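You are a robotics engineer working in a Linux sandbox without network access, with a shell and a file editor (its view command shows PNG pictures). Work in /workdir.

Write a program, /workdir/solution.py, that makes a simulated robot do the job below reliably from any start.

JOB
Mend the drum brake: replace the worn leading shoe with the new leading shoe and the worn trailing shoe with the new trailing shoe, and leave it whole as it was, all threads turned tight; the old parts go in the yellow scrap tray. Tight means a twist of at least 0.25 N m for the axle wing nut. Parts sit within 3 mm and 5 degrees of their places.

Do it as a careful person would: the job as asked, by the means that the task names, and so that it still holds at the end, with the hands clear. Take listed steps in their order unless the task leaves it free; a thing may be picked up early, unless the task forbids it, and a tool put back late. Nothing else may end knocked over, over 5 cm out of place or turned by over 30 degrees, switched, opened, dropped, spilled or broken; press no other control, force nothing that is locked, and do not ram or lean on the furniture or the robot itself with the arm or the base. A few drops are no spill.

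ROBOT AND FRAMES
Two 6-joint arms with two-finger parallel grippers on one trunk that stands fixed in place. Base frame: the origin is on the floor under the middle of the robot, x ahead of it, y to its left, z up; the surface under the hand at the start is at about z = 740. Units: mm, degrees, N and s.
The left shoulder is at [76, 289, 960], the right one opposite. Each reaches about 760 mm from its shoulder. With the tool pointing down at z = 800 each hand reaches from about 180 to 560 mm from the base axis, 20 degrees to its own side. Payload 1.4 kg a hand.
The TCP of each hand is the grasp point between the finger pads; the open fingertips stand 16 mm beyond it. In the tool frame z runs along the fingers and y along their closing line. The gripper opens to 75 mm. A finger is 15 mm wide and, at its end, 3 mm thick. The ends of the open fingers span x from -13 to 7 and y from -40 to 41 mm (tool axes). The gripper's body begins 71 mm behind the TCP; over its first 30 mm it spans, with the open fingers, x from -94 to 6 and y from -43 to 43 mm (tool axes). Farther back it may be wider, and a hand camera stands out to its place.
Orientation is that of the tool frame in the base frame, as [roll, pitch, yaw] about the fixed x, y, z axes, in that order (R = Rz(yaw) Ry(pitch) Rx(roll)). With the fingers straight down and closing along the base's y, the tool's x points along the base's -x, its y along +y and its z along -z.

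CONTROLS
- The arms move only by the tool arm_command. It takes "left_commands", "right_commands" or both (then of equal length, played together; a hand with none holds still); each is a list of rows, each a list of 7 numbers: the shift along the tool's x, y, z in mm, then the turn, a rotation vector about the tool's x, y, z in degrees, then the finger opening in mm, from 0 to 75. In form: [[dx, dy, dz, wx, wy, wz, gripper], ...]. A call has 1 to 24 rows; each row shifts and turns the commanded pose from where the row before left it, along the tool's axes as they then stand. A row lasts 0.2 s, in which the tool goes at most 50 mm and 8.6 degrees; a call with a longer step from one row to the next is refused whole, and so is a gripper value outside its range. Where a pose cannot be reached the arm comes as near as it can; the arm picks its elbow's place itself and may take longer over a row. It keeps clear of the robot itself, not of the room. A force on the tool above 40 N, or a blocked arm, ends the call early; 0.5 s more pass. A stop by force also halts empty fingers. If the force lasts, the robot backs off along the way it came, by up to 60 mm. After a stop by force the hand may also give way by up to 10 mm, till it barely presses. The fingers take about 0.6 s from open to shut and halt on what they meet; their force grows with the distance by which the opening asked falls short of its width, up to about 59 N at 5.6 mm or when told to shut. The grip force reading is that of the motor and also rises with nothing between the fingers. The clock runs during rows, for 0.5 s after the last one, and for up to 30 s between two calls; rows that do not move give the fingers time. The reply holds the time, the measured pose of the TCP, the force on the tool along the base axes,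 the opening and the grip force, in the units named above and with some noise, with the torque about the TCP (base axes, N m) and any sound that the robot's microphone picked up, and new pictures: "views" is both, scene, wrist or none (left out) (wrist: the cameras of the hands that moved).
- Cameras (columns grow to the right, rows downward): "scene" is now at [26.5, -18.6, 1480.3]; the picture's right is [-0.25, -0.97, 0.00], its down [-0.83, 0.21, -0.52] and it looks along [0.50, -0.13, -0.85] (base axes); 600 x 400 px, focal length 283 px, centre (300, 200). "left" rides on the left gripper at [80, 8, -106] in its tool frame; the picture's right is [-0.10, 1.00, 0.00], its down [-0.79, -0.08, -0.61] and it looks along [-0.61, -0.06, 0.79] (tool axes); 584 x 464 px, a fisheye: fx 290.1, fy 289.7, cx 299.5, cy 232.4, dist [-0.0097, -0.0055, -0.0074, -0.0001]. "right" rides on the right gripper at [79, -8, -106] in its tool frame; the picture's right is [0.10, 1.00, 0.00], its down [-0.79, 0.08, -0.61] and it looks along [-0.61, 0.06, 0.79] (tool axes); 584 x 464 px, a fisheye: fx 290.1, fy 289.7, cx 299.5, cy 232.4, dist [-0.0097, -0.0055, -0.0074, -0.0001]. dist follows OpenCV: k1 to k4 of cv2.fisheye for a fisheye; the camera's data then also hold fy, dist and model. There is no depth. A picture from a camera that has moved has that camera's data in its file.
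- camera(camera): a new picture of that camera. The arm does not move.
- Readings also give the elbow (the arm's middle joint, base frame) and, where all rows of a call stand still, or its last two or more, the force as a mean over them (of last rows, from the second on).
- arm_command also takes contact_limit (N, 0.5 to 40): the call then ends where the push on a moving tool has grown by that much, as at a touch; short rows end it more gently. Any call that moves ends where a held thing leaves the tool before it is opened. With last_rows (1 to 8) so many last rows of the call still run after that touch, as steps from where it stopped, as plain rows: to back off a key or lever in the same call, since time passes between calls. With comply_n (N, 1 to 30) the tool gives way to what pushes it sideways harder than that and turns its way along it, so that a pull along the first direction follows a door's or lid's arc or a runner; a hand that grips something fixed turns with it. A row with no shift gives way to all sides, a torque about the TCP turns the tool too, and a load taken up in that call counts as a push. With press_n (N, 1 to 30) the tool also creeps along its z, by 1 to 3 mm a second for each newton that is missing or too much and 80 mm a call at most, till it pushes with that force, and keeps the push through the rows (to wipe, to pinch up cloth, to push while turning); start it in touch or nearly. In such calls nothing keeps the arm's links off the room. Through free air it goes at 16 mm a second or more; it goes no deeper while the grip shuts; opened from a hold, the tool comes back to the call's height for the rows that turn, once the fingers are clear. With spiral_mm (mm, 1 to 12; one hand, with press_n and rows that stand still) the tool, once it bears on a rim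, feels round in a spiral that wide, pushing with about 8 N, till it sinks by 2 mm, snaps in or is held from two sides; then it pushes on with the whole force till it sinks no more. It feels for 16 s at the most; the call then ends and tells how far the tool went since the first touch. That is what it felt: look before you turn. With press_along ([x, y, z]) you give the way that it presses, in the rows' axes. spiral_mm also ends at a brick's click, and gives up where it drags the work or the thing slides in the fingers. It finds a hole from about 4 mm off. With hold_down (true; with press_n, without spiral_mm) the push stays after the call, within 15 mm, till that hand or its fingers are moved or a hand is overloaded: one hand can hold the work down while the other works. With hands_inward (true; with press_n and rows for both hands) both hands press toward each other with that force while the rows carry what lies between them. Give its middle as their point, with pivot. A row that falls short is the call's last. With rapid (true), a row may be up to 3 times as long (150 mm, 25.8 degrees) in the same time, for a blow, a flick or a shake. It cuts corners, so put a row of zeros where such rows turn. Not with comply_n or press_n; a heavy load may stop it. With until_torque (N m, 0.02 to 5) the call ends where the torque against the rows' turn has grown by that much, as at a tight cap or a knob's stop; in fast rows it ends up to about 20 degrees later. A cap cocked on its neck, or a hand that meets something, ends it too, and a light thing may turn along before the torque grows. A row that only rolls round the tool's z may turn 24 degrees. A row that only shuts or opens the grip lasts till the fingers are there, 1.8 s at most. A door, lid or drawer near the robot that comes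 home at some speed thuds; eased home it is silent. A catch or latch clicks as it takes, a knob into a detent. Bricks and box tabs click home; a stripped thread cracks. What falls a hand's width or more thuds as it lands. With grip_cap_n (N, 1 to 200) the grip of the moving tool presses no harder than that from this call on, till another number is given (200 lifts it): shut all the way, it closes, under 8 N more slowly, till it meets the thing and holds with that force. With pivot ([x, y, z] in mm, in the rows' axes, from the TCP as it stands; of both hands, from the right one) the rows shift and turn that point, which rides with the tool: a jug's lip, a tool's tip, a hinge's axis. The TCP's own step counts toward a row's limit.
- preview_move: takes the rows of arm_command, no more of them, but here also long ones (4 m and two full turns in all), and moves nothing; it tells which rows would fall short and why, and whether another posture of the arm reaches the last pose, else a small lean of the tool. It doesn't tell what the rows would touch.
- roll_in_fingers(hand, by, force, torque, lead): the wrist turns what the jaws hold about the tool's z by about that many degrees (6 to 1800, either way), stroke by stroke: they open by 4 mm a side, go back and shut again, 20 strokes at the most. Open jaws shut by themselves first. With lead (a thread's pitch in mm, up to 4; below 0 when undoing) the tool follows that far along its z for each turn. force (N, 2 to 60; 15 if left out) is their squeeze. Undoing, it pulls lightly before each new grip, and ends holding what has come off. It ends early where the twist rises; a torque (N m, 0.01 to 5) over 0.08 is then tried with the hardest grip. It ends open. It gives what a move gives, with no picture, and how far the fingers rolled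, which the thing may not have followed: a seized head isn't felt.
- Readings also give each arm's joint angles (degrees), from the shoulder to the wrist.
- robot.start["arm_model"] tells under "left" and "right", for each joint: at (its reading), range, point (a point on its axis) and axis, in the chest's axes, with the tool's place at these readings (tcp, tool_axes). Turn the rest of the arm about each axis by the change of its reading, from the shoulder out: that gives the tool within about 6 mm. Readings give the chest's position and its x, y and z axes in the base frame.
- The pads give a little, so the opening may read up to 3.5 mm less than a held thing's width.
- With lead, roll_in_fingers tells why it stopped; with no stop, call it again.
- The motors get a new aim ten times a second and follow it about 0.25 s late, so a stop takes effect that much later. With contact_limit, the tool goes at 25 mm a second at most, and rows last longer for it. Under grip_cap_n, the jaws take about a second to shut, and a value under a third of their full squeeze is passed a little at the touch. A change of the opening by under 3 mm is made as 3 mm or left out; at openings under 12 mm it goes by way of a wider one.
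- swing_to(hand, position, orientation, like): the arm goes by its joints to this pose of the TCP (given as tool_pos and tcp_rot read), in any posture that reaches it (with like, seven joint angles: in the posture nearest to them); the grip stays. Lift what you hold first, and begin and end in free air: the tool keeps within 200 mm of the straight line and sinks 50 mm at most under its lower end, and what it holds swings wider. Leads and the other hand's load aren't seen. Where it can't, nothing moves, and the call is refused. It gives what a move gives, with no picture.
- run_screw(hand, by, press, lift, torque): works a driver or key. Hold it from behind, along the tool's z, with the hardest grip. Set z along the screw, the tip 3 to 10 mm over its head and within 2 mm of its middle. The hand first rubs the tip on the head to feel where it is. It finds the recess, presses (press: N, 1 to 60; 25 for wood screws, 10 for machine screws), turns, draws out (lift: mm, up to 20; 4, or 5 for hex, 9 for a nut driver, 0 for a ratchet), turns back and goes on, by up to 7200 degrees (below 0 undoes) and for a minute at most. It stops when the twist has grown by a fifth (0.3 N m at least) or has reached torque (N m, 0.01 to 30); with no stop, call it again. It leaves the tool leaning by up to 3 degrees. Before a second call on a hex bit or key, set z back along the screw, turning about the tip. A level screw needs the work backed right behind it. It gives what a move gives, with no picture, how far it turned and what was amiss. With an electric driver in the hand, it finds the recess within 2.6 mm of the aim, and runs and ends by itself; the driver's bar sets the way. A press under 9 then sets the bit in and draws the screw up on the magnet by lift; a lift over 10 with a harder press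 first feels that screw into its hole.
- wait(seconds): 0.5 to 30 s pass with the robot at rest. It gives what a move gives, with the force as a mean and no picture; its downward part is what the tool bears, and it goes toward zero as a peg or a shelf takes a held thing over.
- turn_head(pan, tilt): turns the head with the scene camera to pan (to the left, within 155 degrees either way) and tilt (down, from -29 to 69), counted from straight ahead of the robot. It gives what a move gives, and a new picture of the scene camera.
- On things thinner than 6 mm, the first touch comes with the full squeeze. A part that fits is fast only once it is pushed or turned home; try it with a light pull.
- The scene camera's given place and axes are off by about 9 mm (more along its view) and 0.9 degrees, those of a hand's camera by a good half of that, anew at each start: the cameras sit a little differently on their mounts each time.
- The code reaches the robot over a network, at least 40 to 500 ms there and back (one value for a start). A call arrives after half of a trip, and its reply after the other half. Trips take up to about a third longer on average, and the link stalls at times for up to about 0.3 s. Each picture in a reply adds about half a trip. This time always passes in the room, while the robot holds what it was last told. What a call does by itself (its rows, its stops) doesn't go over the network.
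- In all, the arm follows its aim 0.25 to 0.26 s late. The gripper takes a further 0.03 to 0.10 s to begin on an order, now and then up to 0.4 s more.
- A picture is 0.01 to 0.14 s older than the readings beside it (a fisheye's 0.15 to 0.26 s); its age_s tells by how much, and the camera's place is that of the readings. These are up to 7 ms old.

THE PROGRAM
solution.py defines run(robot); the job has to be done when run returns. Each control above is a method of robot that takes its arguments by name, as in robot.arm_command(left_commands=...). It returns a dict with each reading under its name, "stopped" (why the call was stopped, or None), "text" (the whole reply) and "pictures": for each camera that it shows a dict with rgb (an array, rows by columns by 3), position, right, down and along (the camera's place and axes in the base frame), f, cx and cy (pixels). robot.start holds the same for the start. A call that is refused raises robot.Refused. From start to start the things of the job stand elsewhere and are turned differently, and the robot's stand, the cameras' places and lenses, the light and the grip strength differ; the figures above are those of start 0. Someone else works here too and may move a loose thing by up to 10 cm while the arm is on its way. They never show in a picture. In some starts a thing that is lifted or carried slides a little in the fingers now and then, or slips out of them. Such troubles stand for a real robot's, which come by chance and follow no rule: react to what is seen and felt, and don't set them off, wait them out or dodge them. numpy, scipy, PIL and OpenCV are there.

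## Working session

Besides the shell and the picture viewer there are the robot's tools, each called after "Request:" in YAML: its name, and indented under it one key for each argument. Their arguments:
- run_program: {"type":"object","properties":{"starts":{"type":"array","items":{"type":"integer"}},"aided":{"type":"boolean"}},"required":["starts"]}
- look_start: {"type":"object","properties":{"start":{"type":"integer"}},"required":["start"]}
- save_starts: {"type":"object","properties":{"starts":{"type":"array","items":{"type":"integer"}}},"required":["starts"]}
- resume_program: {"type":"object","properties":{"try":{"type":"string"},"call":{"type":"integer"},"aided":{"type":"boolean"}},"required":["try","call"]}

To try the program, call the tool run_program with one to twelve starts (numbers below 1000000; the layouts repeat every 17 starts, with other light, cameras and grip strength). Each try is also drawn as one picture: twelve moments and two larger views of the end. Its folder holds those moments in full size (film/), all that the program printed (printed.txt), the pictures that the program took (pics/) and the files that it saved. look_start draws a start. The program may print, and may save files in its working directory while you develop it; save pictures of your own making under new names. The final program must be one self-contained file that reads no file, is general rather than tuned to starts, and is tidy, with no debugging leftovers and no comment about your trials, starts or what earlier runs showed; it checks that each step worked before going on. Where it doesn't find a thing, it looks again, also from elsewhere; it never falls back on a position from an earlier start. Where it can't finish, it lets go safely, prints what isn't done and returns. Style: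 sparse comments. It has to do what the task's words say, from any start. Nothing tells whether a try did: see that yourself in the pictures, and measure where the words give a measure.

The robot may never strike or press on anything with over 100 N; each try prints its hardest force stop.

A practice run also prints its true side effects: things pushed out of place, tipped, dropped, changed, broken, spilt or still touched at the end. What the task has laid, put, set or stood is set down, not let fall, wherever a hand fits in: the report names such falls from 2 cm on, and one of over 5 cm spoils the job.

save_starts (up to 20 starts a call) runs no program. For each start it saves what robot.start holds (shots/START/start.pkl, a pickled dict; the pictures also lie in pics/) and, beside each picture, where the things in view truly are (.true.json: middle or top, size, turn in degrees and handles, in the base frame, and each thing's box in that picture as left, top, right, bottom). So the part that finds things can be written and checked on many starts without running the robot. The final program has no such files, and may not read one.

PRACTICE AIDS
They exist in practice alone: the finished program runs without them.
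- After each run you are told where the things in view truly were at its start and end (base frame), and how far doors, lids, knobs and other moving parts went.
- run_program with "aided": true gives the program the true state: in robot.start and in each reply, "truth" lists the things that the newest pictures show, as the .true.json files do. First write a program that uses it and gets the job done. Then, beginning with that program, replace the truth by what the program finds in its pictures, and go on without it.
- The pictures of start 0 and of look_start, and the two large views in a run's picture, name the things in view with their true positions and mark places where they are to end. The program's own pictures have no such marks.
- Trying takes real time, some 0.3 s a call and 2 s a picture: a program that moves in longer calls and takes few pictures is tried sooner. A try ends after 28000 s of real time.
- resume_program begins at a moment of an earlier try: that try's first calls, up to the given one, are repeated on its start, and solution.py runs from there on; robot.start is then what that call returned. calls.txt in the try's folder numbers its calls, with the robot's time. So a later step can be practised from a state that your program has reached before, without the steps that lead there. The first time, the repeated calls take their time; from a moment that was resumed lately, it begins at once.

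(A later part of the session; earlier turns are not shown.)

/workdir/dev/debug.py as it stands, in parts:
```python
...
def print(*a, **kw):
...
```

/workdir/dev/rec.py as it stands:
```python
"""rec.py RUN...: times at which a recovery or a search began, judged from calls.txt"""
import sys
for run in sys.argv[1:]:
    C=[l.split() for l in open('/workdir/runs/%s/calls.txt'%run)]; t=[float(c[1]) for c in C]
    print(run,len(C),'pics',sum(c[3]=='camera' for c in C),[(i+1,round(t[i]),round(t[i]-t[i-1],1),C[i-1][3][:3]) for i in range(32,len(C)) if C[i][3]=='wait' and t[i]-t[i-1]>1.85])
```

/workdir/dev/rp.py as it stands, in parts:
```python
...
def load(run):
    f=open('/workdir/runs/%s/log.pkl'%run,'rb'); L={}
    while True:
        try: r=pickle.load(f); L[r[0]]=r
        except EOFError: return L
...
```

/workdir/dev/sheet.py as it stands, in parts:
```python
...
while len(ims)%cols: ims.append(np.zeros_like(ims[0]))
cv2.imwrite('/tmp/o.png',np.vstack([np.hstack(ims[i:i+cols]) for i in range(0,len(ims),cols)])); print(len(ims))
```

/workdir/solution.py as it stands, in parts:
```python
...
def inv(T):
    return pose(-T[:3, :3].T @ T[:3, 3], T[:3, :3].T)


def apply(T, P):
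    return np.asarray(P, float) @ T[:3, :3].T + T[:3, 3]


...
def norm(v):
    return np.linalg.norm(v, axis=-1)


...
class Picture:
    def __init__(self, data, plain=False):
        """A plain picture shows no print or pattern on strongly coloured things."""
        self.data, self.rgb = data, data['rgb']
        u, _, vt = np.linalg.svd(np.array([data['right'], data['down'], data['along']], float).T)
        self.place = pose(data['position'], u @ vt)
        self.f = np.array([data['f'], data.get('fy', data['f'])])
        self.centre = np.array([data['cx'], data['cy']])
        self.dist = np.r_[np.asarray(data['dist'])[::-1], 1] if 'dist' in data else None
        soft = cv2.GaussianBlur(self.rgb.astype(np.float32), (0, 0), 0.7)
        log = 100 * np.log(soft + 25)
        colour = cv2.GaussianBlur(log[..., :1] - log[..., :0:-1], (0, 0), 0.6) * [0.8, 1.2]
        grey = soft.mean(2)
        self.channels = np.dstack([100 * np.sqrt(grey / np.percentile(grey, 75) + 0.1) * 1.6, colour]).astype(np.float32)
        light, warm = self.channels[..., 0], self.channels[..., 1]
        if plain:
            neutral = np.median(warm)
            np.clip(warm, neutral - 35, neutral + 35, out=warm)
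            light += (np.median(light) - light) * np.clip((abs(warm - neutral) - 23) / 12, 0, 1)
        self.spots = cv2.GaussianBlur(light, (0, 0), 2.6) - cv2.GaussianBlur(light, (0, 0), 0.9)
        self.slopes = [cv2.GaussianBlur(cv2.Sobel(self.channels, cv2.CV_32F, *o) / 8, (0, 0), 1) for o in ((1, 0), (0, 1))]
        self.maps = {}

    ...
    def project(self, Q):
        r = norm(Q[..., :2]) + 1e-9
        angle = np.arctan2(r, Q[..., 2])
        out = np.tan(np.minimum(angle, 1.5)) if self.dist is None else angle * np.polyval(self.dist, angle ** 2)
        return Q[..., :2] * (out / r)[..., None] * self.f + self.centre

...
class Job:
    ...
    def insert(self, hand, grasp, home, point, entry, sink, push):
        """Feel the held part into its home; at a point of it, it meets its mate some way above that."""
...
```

Request:
run_program:
  starts: [612,613,614,615,616,617,618,619,620,621,622,623]

```text
start 612: the program ran to its end; ended at 1617 s after 746 calls; force stops 0; side effects: none; picture: runs/048_start612/film.png
truly, at the start (base frame, mm): brake back plate middle [492.0, -31.0, 798.0], turned -92.0 degrees; new leading shoe middle [475.0, 146.0, 758.0], turned -90.0 degrees; new trailing shoe middle [475.0, 228.0, 758.0], turned 90.0 degrees; brake drum middle [492.0, -31.0, 807.0], turned -92.0 degrees; axle wing nut middle [492.0, -31.0, 849.0], turned -92.0 degrees; tray top [490.0, -319.0, 744.0], turned -117.0 degrees; yellow scrap tray middle [490.0, -319.0, 757.0], turned -117.0 degrees; brake parts board middle [545.0, 242.0, 749.0], turned -90.0 degrees
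truly, at the end (base frame, mm): brake back plate middle [492.0, -31.0, 798.0], turned -92.0 degrees; new leading shoe middle [491.0, -57.0, 785.0], turned -91.0 degrees; new trailing shoe middle [493.0, -4.0, 785.0], turned 87.0 degrees; red horseshoe spring middle [496.0, -31.0, 785.0], turned -92.0 degrees; brake drum middle [492.0, -31.0, 807.0], turned -92.0 degrees; axle wing nut middle [492.0, -31.0, 849.0], turned 44.0 degrees; worn leading shoe middle [470.0, -354.0, 753.0], turned -116.0 degrees; worn trailing shoe middle [508.0, -282.0, 753.0], turned 63.0 degrees; tray top [490.0, -319.0, 744.0], turned -117.0 degrees; yellow scrap tray middle [490.0, -319.0, 757.0], turned -117.0 degrees; brake parts board middle [545.0, 242.0, 749.0], turned -90.0 degrees
Both shoes are changed, and the nut is tight.

start 613: the program ran to its end; ended at 1237 s after 671 calls; force stops 0; side effects: none; picture: runs/048_start613/film.png
truly, at the start (base frame, mm): brake back plate middle [521.0, 19.0, 798.0], turned -84.0 degrees; new leading shoe middle [475.0, 196.0, 758.0], turned -90.0 degrees; new trailing shoe middle [475.0, 278.0, 758.0], turned 90.0 degrees; brake drum middle [521.0, 19.0, 807.0], turned -84.0 degrees; axle wing nut middle [521.0, 19.0, 849.0], turned -84.0 degrees; tray top [480.0, -281.0, 744.0], turned -68.0 degrees; brake parts board middle [545.0, 292.0, 749.0], turned -90.0 degrees; yellow scrap tray middle [480.0, -281.0, 757.0], turned -68.0 degrees
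truly, at the end (base frame, mm): brake back plate middle [521.0, 19.0, 798.0], turned -84.0 degrees; brake drum middle [520.0, 19.0, 807.0], turned -84.0 degrees; axle wing nut middle [521.0, 19.0, 849.0], turned -17.0 degrees; worn leading shoe middle [493.0, -320.0, 753.0], turned -68.0 degrees; worn trailing shoe middle [464.0, -245.0, 753.0], turned 112.0 degrees; tray top [480.0, -281.0, 744.0], turned -68.0 degrees; yellow scrap tray middle [480.0, -281.0, 757.0], turned -68.0 degrees; brake parts board middle [545.0, 292.0, 749.0], turned -90.0 degrees
Both shoes are changed, and the nut is tight.

start 614: the program ran to its end; ended at 1642 s after 777 calls; force stops 0; side effects: none; picture: runs/048_start614/film.png
truly, at the start (base frame, mm): brake back plate middle [530.0, 68.0, 798.0], turned -88.0 degrees; new leading shoe middle [476.0, 261.0, 758.0], turned -91.0 degrees; new trailing shoe middle [478.0, 343.0, 758.0], turned 89.0 degrees; brake drum middle [530.0, 68.0, 807.0], turned -88.0 degrees; axle wing nut middle [530.0, 68.0, 849.0], turned -88.0 degrees; tray top [494.0, -239.0, 744.0], turned -102.0 degrees; brake parts board middle [549.0, 356.0, 749.0], turned -91.0 degrees; yellow scrap tray middle [494.0, -239.0, 757.0], turned -102.0 degrees
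truly, at the end (base frame, mm): brake back plate middle [530.0, 68.0, 798.0], turned -88.0 degrees; brake drum middle [530.0, 68.0, 807.0], turned -88.0 degrees; axle wing nut middle [530.0, 68.0, 849.0], turned -12.0 degrees; worn leading shoe middle [484.0, -279.0, 753.0], turned -100.0 degrees; worn trailing shoe middle [502.0, -202.0, 753.0], turned 79.0 degrees; tray top [494.0, -239.0, 744.0], turned -102.0 degrees; yellow scrap tray middle [494.0, -239.0, 757.0], turned -102.0 degrees; brake parts board middle [549.0, 356.0, 749.0], turned -91.0 degrees
Both shoes are changed, and the nut is tight.

start 615: the program ran to its end; ended at 1464 s after 767 calls; force stops 0; side effects: none; picture: runs/048_start615/film.png
truly, at the start (base frame, mm): brake back plate middle [506.0, -80.0, 798.0], turned -91.0 degrees; new leading shoe middle [477.0, 144.0, 758.0], turned -91.0 degrees; new trailing shoe middle [478.0, 227.0, 758.0], turned 89.0 degrees; brake drum middle [506.0, -80.0, 807.0], turned -91.0 degrees; axle wing nut middle [506.0, -80.0, 849.0], turned -91.0 degrees; tray top [436.0, -314.0, 744.0], turned -104.0 degrees; yellow scrap tray middle [436.0, -314.0, 757.0], turned -104.0 degrees; brake parts board middle [549.0, 240.0, 749.0], turned -91.0 degrees
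truly, at the end (base frame, mm): brake back plate middle [506.0, -80.0, 798.0], turned -91.0 degrees; new leading shoe middle [505.0, -106.0, 785.0], turned -90.0 degrees; new trailing shoe middle [506.0, -53.0, 785.0], turned 89.0 degrees; red horseshoe spring middle [509.0, -80.0, 785.0], turned -91.0 degrees; brake drum middle [506.0, -80.0, 807.0], turned -90.0 degrees; axle wing nut middle [506.0, -80.0, 849.0], turned 39.0 degrees; worn leading shoe middle [424.0, -352.0, 753.0], turned -104.0 degrees; worn trailing shoe middle [443.0, -276.0, 753.0], turned 75.0 degrees; tray top [436.0, -314.0, 744.0], turned -104.0 degrees; yellow scrap tray middle [436.0, -314.0, 757.0], turned -104.0 degrees; brake parts board middle [549.0, 240.0, 749.0], turned -91.0 degrees
Both shoes are changed, and the nut is tight.

start 616: the program ran to its end; ended at 1384 s after 689 calls; force stops 0; side effects: none; picture: runs/048_start616/film.png
truly, at the start (base frame, mm): brake back plate middle [503.0, -84.0, 798.0], turned -86.0 degrees; new leading shoe middle [477.0, 101.0, 758.0], turned -89.0 degrees; new trailing shoe middle [476.0, 184.0, 758.0], turned 91.0 degrees; brake drum middle [503.0, -84.0, 807.0], turned -86.0 degrees; axle wing nut middle [503.0, -84.0, 849.0], turned -86.0 degrees; tray top [515.0, -297.0, 744.0], turned -86.0 degrees; yellow scrap tray middle [515.0, -297.0, 757.0], turned -86.0 degrees; brake parts board middle [547.0, 198.0, 749.0], turned -89.0 degrees
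truly, at the end (base frame, mm): brake back plate middle [503.0, -84.0, 798.0], turned -86.0 degrees; new leading shoe middle [504.0, -111.0, 785.0], turned -86.0 degrees; new trailing shoe middle [501.0, -58.0, 785.0], turned 93.0 degrees; red horseshoe spring middle [506.0, -84.0, 785.0], turned -86.0 degrees; brake drum middle [503.0, -84.0, 807.0], turned -85.0 degrees; axle wing nut middle [503.0, -84.0, 849.0], turned -141.0 degrees; worn leading shoe middle [513.0, -340.0, 753.0], turned -85.0 degrees; worn trailing shoe middle [509.0, -259.0, 753.0], turned 95.0 degrees; tray top [515.0, -297.0, 744.0], turned -86.0 degrees; yellow scrap tray middle [515.0, -297.0, 757.0], turned -86.0 degrees; brake parts board middle [547.0, 198.0, 749.0], turned -89.0 degrees
Both shoes are changed, and the nut is tight.

start 617: the program ran to its end; ended at 1218 s after 663 calls; force stops 0; side effects: none; picture: runs/048_start617/film.png
truly, at the start (base frame, mm): brake back plate middle [492.0, 64.0, 798.0], turned -85.0 degrees; new leading shoe middle [479.0, 266.0, 758.0], turned -90.0 degrees; new trailing shoe middle [479.0, 349.0, 758.0], turned 90.0 degrees; brake drum middle [492.0, 64.0, 807.0], turned -85.0 degrees; axle wing nut middle [492.0, 64.0, 849.0], turned -85.0 degrees; tray top [536.0, -204.0, 744.0], turned -78.0 degrees; brake parts board middle [549.0, 362.0, 749.0], turned -90.0 degrees; yellow scrap tray middle [536.0, -204.0, 757.0], turned -78.0 degrees
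truly, at the end (base frame, mm): brake back plate middle [492.0, 64.0, 798.0], turned -85.0 degrees; brake drum middle [492.0, 64.0, 807.0], turned -85.0 degrees; axle wing nut middle [492.0, 64.0, 849.0], turned -17.0 degrees; worn leading shoe middle [543.0, -244.0, 753.0], turned -78.0 degrees; worn trailing shoe middle [527.0, -165.0, 753.0], turned 102.0 degrees; tray top [536.0, -204.0, 744.0], turned -78.0 degrees; brake parts board middle [549.0, 362.0, 749.0], turned -90.0 degrees; yellow scrap tray middle [536.0, -204.0, 757.0], turned -78.0 degrees
Both shoes are changed, and the nut is tight.

start 618: the program ran to its end; ended at 1539 s after 714 calls; force stops 0; side effects: none; picture: runs/048_start618/film.png
truly, at the start (base frame, mm): brake back plate middle [503.0, 36.0, 798.0], turned -94.0 degrees; new leading shoe middle [475.0, 246.0, 758.0], turned -90.0 degrees; new trailing shoe middle [475.0, 328.0, 758.0], turned 90.0 degrees; brake drum middle [503.0, 36.0, 807.0], turned -94.0 degrees; axle wing nut middle [503.0, 36.0, 849.0], turned -94.0 degrees; tray top [475.0, -240.0, 744.0], turned -102.0 degrees; brake parts board middle [545.0, 342.0, 749.0], turned -90.0 degrees; yellow scrap tray middle [475.0, -240.0, 757.0], turned -102.0 degrees
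truly, at the end (base frame, mm): brake back plate middle [503.0, 36.0, 798.0], turned -94.0 degrees; brake drum middle [503.0, 37.0, 807.0], turned -94.0 degrees; axle wing nut middle [503.0, 36.0, 849.0], turned -17.0 degrees; worn leading shoe middle [463.0, -274.0, 753.0], turned -101.0 degrees; worn trailing shoe middle [481.0, -200.0, 753.0], turned 79.0 degrees; tray top [475.0, -240.0, 744.0], turned -102.0 degrees; yellow scrap tray middle [475.0, -240.0, 757.0], turned -102.0 degrees; brake parts board middle [545.0, 342.0, 749.0], turned -90.0 degrees
Both shoes are changed, and the nut is tight.

start 619: the program ran to its end; ended at 1931 s after 920 calls; force stops 0; side effects: none; picture: runs/048_start619/film.png
truly, at the start (base frame, mm): brake back plate middle [512.0, -91.0, 798.0], turned -103.0 degrees; new leading shoe middle [482.0, 114.0, 758.0], turned -89.0 degrees; new trailing shoe middle [480.0, 196.0, 758.0], turned 91.0 degrees; brake drum middle [512.0, -91.0, 807.0], turned -103.0 degrees; axle wing nut middle [512.0, -91.0, 849.0], turned -103.0 degrees; tray top [487.0, -315.0, 744.0], turned -91.0 degrees; yellow scrap tray middle [487.0, -315.0, 757.0], turned -91.0 degrees; brake parts board middle [550.0, 211.0, 749.0], turned -89.0 degrees
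truly, at the end (base frame, mm): brake back plate middle [512.0, -91.0, 798.0], turned -103.0 degrees; new leading shoe middle [505.0, -117.0, 785.0], turned -102.0 degrees; new trailing shoe middle [517.0, -65.0, 785.0], turned 76.0 degrees; red horseshoe spring middle [515.0, -92.0, 785.0], turned -103.0 degrees; brake drum middle [512.0, -91.0, 807.0], turned -103.0 degrees; axle wing nut middle [512.0, -91.0, 849.0], turned 37.0 degrees; worn leading shoe middle [483.0, -360.0, 753.0], turned -90.0 degrees; worn trailing shoe middle [485.0, -275.0, 753.0], turned 89.0 degrees; tray top [487.0, -315.0, 744.0], turned -91.0 degrees; yellow scrap tray middle [487.0, -315.0, 757.0], turned -91.0 degrees; brake parts board middle [550.0, 211.0, 749.0], turned -89.0 degrees
Both shoes are changed, and the nut is tight.

start 620: the program ran to its end; ended at 1237 s after 661 calls; force stops 0; side effects: none; picture: runs/048_start620/film.png
truly, at the start (base frame, mm): brake back plate middle [485.0, 77.0, 798.0], turned -90.0 degrees; new leading shoe middle [380.0, 373.0, 755.0], turned -4.0 degrees; new trailing shoe middle [474.0, 328.0, 758.0], turned 90.0 degrees; brake drum middle [485.0, 77.0, 807.0], turned -90.0 degrees; axle wing nut middle [485.0, 77.0, 849.0], turned -90.0 degrees; tray top [435.0, -164.0, 744.0], turned -107.0 degrees; yellow scrap tray middle [435.0, -164.0, 757.0], turned -107.0 degrees; brake parts board middle [545.0, 342.0, 749.0], turned -90.0 degrees
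truly, at the end (base frame, mm): brake back plate middle [485.0, 77.0, 798.0], turned -90.0 degrees; brake drum middle [485.0, 77.0, 807.0], turned -90.0 degrees; axle wing nut middle [485.0, 77.0, 849.0], turned -17.0 degrees; worn leading shoe middle [419.0, -202.0, 753.0], turned -107.0 degrees; worn trailing shoe middle [442.0, -128.0, 753.0], turned 73.0 degrees; tray top [435.0, -164.0, 744.0], turned -107.0 degrees; yellow scrap tray middle [435.0, -164.0, 757.0], turned -107.0 degrees; brake parts board middle [545.0, 342.0, 749.0], turned -90.0 degrees
Both shoes are changed, and the nut is tight.

start 621: the program ran to its end; ended at 1199 s after 670 calls; force stops 0; side effects: none; picture: runs/048_start621/film.png
truly, at the start (base frame, mm): brake back plate middle [514.0, 13.0, 798.0], turned -88.0 degrees; new leading shoe middle [474.0, 196.0, 758.0], turned -90.0 degrees; new trailing shoe middle [474.0, 278.0, 758.0], turned 90.0 degrees; brake drum middle [514.0, 13.0, 807.0], turned -88.0 degrees; axle wing nut middle [514.0, 13.0, 849.0], turned -88.0 degrees; tray top [542.0, -283.0, 744.0], turned -66.0 degrees; brake parts board middle [545.0, 292.0, 749.0], turned -90.0 degrees; yellow scrap tray middle [542.0, -283.0, 757.0], turned -66.0 degrees
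truly, at the end (base frame, mm): brake back plate middle [514.0, 13.0, 798.0], turned -88.0 degrees; brake drum middle [514.0, 13.0, 807.0], turned -88.0 degrees; axle wing nut middle [514.0, 13.0, 849.0], turned -20.0 degrees; worn leading shoe middle [555.0, -321.0, 753.0], turned -66.0 degrees; worn trailing shoe middle [522.0, -247.0, 753.0], turned 114.0 degrees; tray top [542.0, -283.0, 744.0], turned -66.0 degrees; yellow scrap tray middle [542.0, -283.0, 757.0], turned -66.0 degrees; brake parts board middle [545.0, 292.0, 749.0], turned -90.0 degrees
Both shoes are changed, and the nut is tight.

start 622: the program ran to its end; ended at 1711 s after 899 calls; force stops 0; side effects: none; picture: runs/048_start622/film.png
truly, at the start (base frame, mm): brake back plate middle [502.0, 67.0, 798.0], turned -86.0 degrees; new leading shoe middle [474.0, 246.0, 758.0], turned -90.0 degrees; new trailing shoe middle [474.0, 328.0, 758.0], turned 90.0 degrees; brake drum middle [502.0, 67.0, 807.0], turned -86.0 degrees; axle wing nut middle [502.0, 67.0, 849.0], turned -86.0 degrees; tray top [492.0, -244.0, 744.0], turned -81.0 degrees; yellow scrap tray middle [492.0, -244.0, 757.0], turned -81.0 degrees; brake parts board middle [545.0, 342.0, 749.0], turned -90.0 degrees
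truly, at the end (base frame, mm): brake back plate middle [502.0, 67.0, 798.0], turned -86.0 degrees; brake drum middle [502.0, 67.0, 807.0], turned -87.0 degrees; axle wing nut middle [502.0, 67.0, 849.0], turned 161.0 degrees; worn leading shoe middle [494.0, -284.0, 753.0], turned -81.0 degrees; worn trailing shoe middle [484.0, -206.0, 753.0], turned 99.0 degrees; tray top [491.0, -244.0, 744.0], turned -81.0 degrees; yellow scrap tray middle [491.0, -244.0, 757.0], turned -81.0 degrees; brake parts board middle [545.0, 342.0, 749.0], turned -90.0 degrees
Both shoes are changed, and the nut is tight.

start 623: the program ran to its end; ended at 1449 s after 678 calls; force stops 0; side effects: none; picture: runs/048_start623/film.png
truly, at the start (base frame, mm): brake back plate middle [520.0, 93.0, 798.0], turned -84.0 degrees; new leading shoe middle [474.0, 296.0, 758.0], turned -90.0 degrees; new trailing shoe middle [474.0, 378.0, 758.0], turned 90.0 degrees; brake drum middle [520.0, 93.0, 807.0], turned -84.0 degrees; axle wing nut middle [520.0, 93.0, 849.0], turned -84.0 degrees; tray top [525.0, -167.0, 744.0], turned -52.0 degrees; brake parts board middle [545.0, 392.0, 749.0], turned -90.0 degrees; yellow scrap tray middle [525.0, -167.0, 757.0], turned -52.0 degrees
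truly, at the end (base frame, mm): brake back plate middle [520.0, 93.0, 798.0], turned -84.0 degrees; brake drum middle [520.0, 93.0, 807.0], turned -82.0 degrees; axle wing nut middle [520.0, 93.0, 849.0], turned -14.0 degrees; worn leading shoe middle [550.0, -201.0, 753.0], turned -51.0 degrees; worn trailing shoe middle [500.0, -136.0, 753.0], turned 129.0 degrees; tray top [525.0, -167.0, 744.0], turned -52.0 degrees; brake parts board middle [545.0, 392.0, 749.0], turned -90.0 degrees; yellow scrap tray middle [525.0, -167.0, 757.0], turned -52.0 degrees
Both shoes are changed, and the nut is tight.
```

```bash
cd /workdir && cmp solution.py dev/final_048.py && echo same && python3 dev/rec.py $(ls runs | grep ^048_); cat runs/048_start612/printed.txt; python3 - <<'E'
# all pictures counted per run
import glob
for r in sorted(glob.glob('/workdir/runs/048_*')):
    print(r[-3:], sorted(f.split('/')[-1][3:-4] for f in glob.glob(r+'/film/*.png'))[:0], len(glob.glob(r+'/pics/*.png')))
E
```

```text
same
048_start612 746 pics 119 [(41, 100, 2.9, 'cam'), (52, 115, 2.9, 'cam'), (64, 131, 3.0, 'cam'), (386, 797, 2.4, 'arm')]
048_start613 671 pics 101 []
048_start614 777 pics 124 [(416, 840, 5.8, 'cam'), (485, 974, 7.9, 'cam'), (511, 1016, 2.7, 'cam')]
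048_start615 767 pics 127 [(355, 655, 13.7, 'cam'), (411, 790, 22.0, 'cam'), (478, 891, 2.1, 'arm')]
048_start616 689 pics 112 [(173, 377, 2.2, 'arm'), (192, 404, 2.2, 'arm')]
048_start617 663 pics 102 []
048_start618 714 pics 120 [(436, 917, 9.0, 'cam'), (461, 959, 2.6, 'cam')]
048_start619 920 pics 159 [(176, 360, 2.0, 'arm'), (224, 531, 2.2, 'cam'), (343, 762, 18.0, 'cam'), (371, 851, 22.7, 'cam'), (396, 889, 2.3, 'cam'), (433, 992, 17.9, 'cam'), (660, 1336, 2.2, 'cam'), (663, 1341, 2.1, 'arm'), (702, 1474, 8.8, 'cam'), (720, 1500, 2.4, 'cam')]
048_start620 661 pics 109 [(41, 85, 2.6, 'cam'), (52, 96, 2.5, 'cam')]
048_start621 670 pics 101 []
048_start622 899 pics 162 [(174, 351, 2.1, 'arm'), (223, 444, 2.1, 'arm'), (408, 735, 4.3, 'cam'), (431, 769, 2.3, 'cam'), (465, 829, 2.2, 'cam'), (500, 903, 2.1, 'arm'), (605, 1069, 2.2, 'cam'), (632, 1131, 8.8, 'cam'), (651, 1159, 2.3, 'cam'), (684, 1229, 2.2, 'cam')]
048_start623 678 pics 106 [(479, 960, 9.9, 'cam')]
Both shoes are changed, and the nut is tight.
612 [] 123
613 [] 105
614 [] 128
615 [] 131
616 [] 116
617 [] 106
618 [] 124
619 [] 163
620 [] 113
621 [] 105
622 [] 166
623 [] 110
```

```bash
cd /workdir && cat > /tmp/m.py <<'E'
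import sys,glob,os,cv2,numpy as np
def sheet(items,cols,sc,out):
    ims=[]
    for run,t0,t1 in items:
        run='048_start%d'%run
        calls=[l.split() for l in open('/workdir/runs/%s/calls.txt'%run)]
        shots=[(int(c[0]),float(c[1])) for c in calls if c[3] in('camera','turn_head')]
        files=sorted((f for f in glob.glob('/workdir/runs/%s/pics/*.png'%run) if not os.path.basename(f).startswith('000')),key=lambda f:int(os.path.basename(f).split('_')[0]))
        sel=[(c,t,f) for (c,t),f in zip(shots,files)]
        k=min(range(len(sel)),key=lambda i:abs(sel[i][1]-t0))
        for c,t,f in sel[k-t1:k-t1+cols]:
            im=cv2.resize(cv2.imread(f),(int(584*sc),int(464*sc)),interpolation=cv2.INTER_AREA)[::-1,::-1].copy()
            im=np.clip(im*(190/np.percentile(im,97)),0,255).astype(np.uint8)
            cv2.putText(im,'%s %.0fs'%(run[-3:],t),(3,14),0,0.45,(0,255,255),1); ims.append(im)
    cv2.imwrite(out,np.vstack([np.hstack(ims[i:i+cols]) for i in range(0,len(ims),cols)]))
sheet([(612,797,2),(614,840,3),(614,974,3),(615,655,4),(615,891,2),(616,377,2)],6,0.4,'/tmp/o1.png')
sheet([(618,917,3),(619,360,2),(619,762,4),(619,992,4),(619,1341,3),(623,960,3)],6,0.4,'/tmp/o2.png')
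sheet([(622,351,2),(622,444,2),(622,735,3),(622,829,3),(622,903,2),(622,1069,3)],6,0.4,'/tmp/o3.png')
E
python3 /tmp/m.py
```

```text
(no output)
```

View /tmp/o1.png

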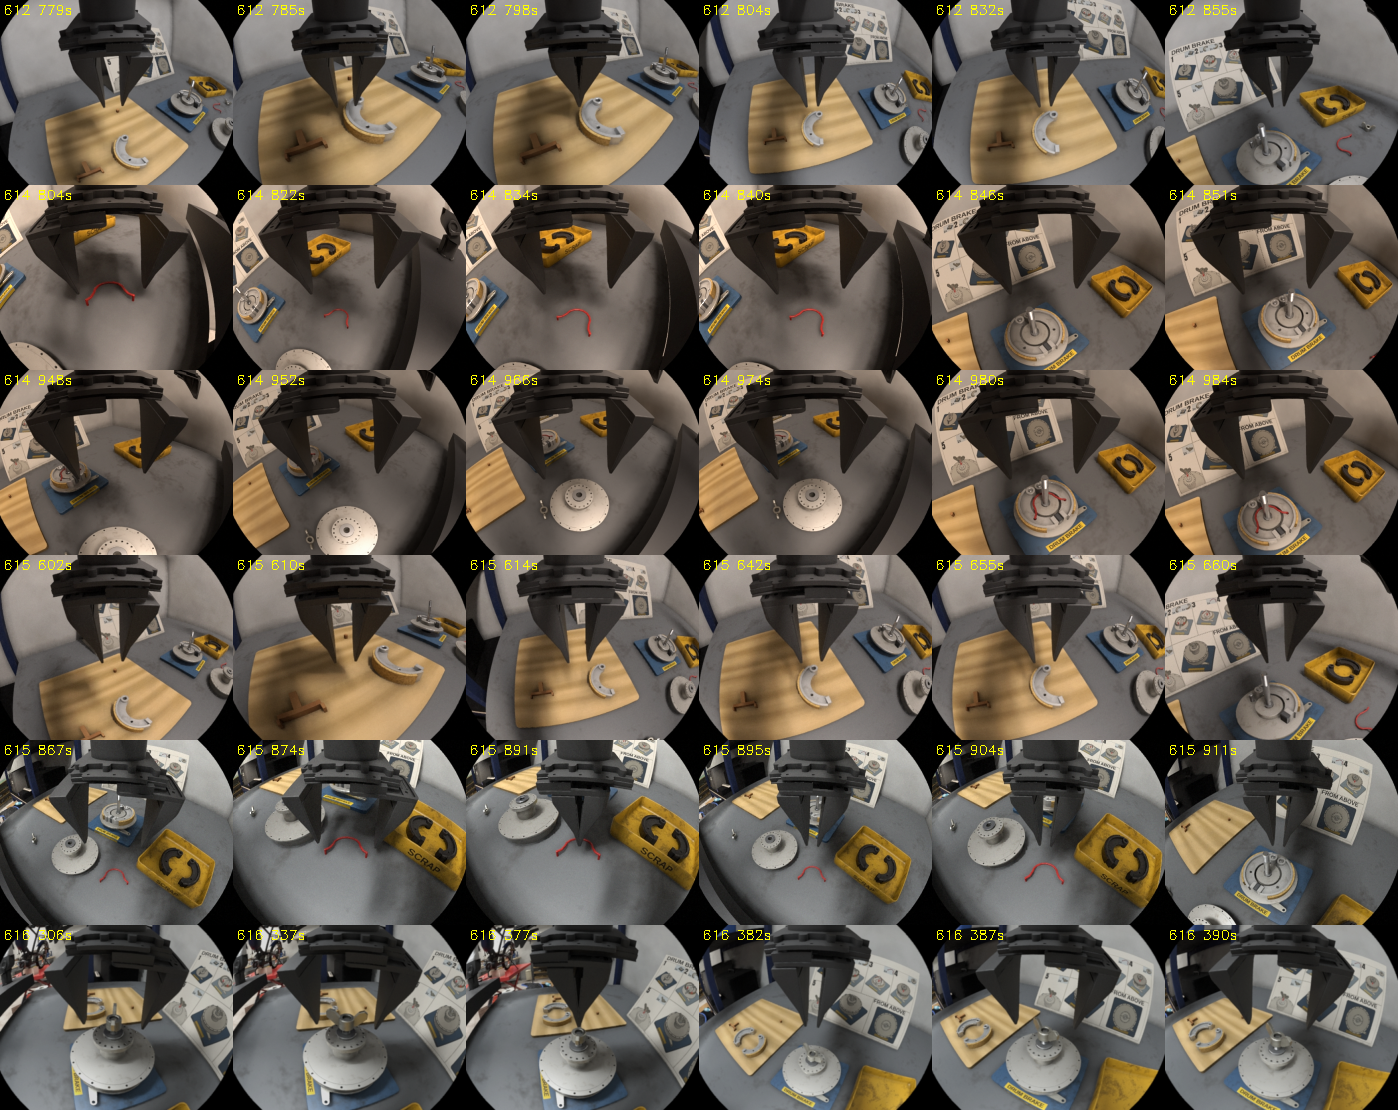

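View /tmp/o2.png

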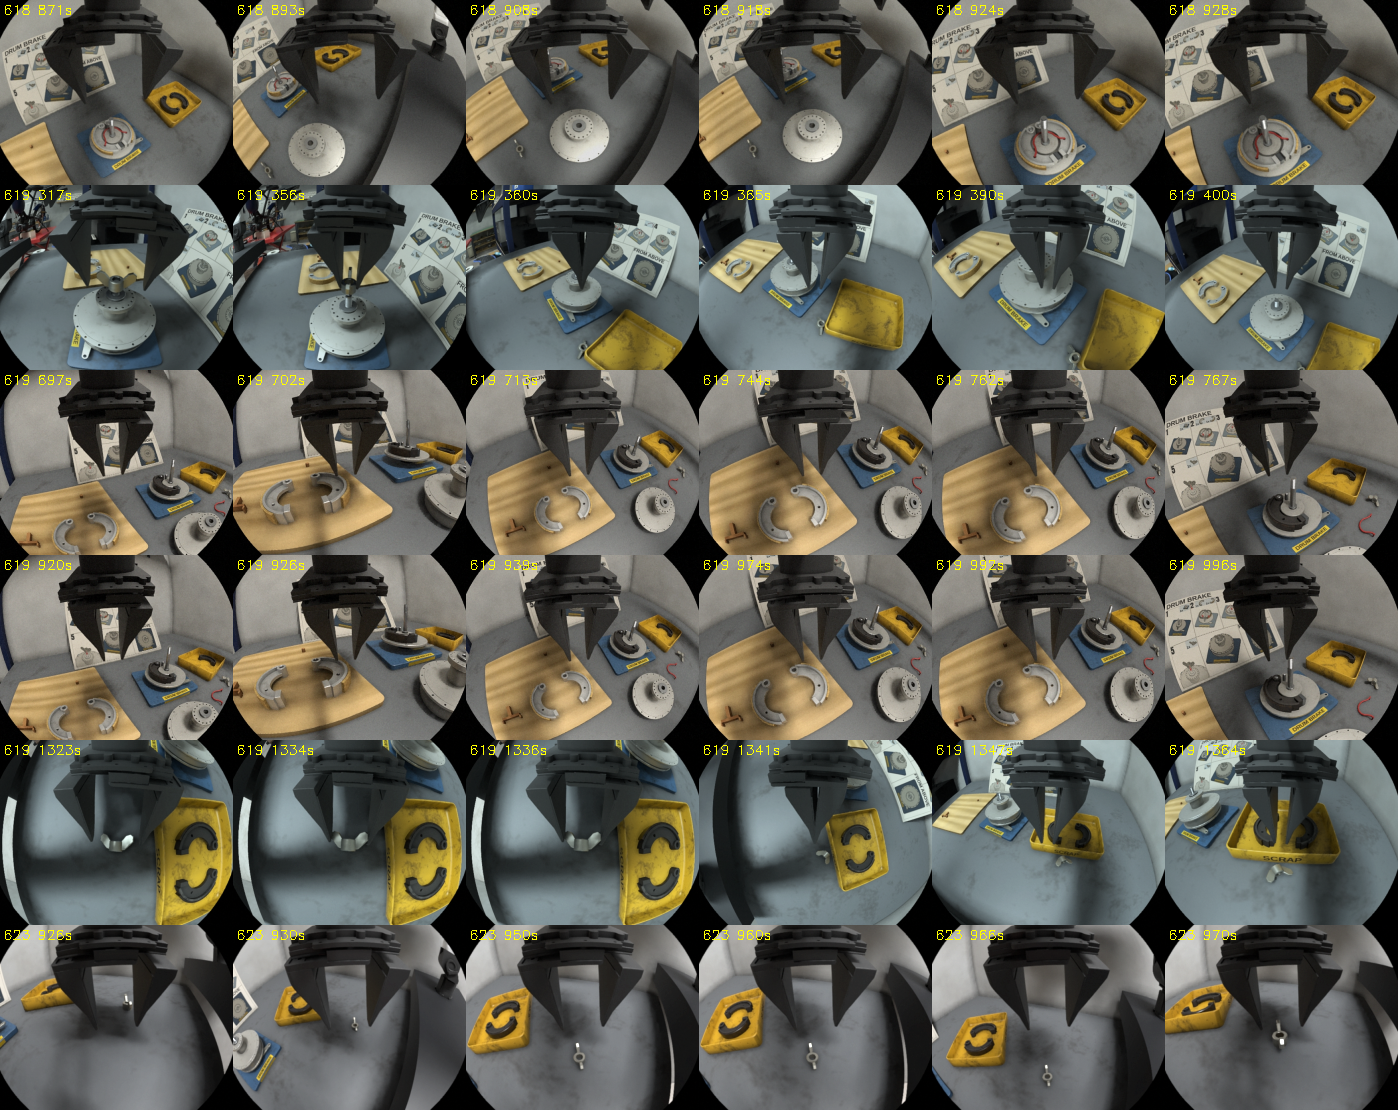

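View /tmp/o3.png

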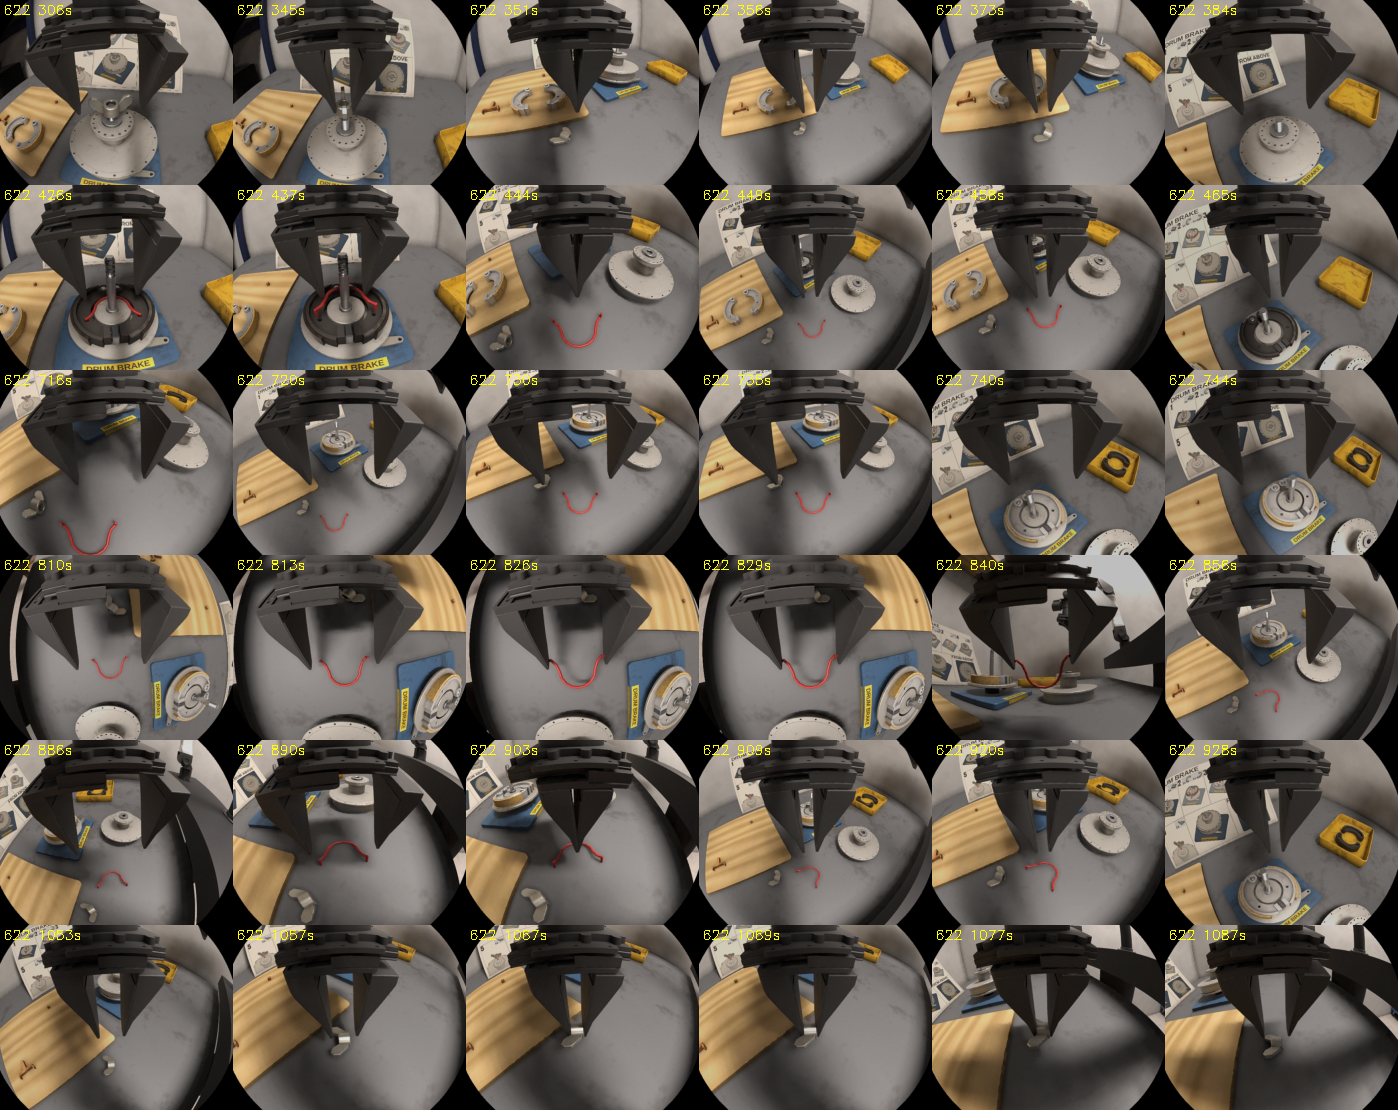

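```bash
cd /workdir && cat > /tmp/k.py <<'E'
import glob,os,json,cv2,numpy as np,sys
sys.dont_write_bytecode=True
sys.path.insert(0,'/workdir'); from solution import *
B={612:(492,-31,-92),613:(521,19,-84),614:(530,68,-88),615:(506,-80,-91),616:(503,-84,-86),617:(492,64,-85),618:(503,36,-94),619:(512,-91,-103),620:(485,77,-90),621:(514,13,-88),622:(502,67,-86),623:(520,93,-84)}
ims=[]
for s,(x,y,a) in B.items():
    files=sorted(glob.glob('/workdir/runs/048_start%d/pics/*.png'%s),key=lambda f:int(os.path.basename(f).split('_')[0]))
    c=[]
    for f in files[len(files)//2:]:
        d=json.load(open(f[:-4]+'.json')); v=np.array([x,y,790.])-d['position']
        if norm(v)>215 or v@d['along']/norm(v)<0.85: continue
        d['rgb']=cv2.imread(f)[...,::-1].copy(); pic=Picture(d); u=pic.project(apply(inv(pic.place),[x,y,790.])); r=int(75*290/norm(v))
        crop=cv2.getRectSubPix(d['rgb'],(2*r,2*r),tuple(map(float,u))); crop=cv2.resize(crop,(340,340),interpolation=cv2.INTER_CUBIC).astype(float)
        red=((crop[...,0]>1.7*crop[...,1]+8)&(crop[...,0]>1.7*crop[...,2]))[80:260,60:280].sum(); c.append((red,crop,f))
    m=max(k[0] for k in c); red,crop,f=[k for k in c if k[0]>0.55*m][-1]
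    im=np.clip(crop*(200/np.percentile(crop,97)),0,255).astype(np.uint8)[::-1,::-1,::-1].copy(); cv2.putText(im,'%d %s'%(s,os.path.basename(f)),(3,14),0,0.45,(0,255,255),1); ims.append(im)
cv2.imwrite('/tmp/o.png',np.vstack([np.hstack(ims[i:i+4]) for i in range(0,12,4)]))
E
python3 /tmp/k.py; cmp solution.py dev/final_048.py && echo same
```

```text
same
```

View /tmp/o.png

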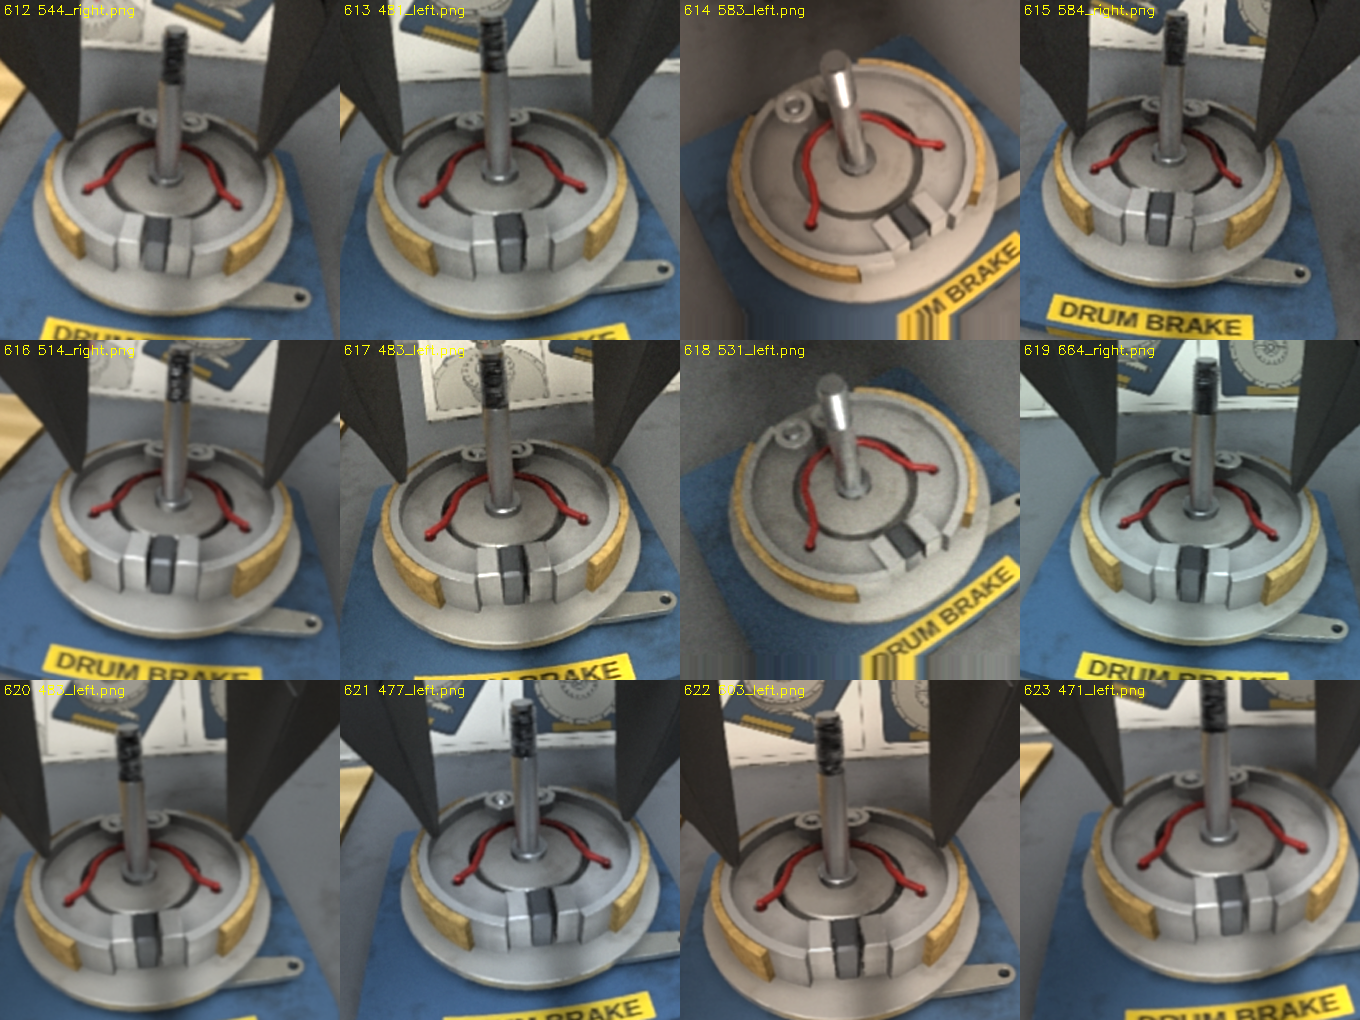

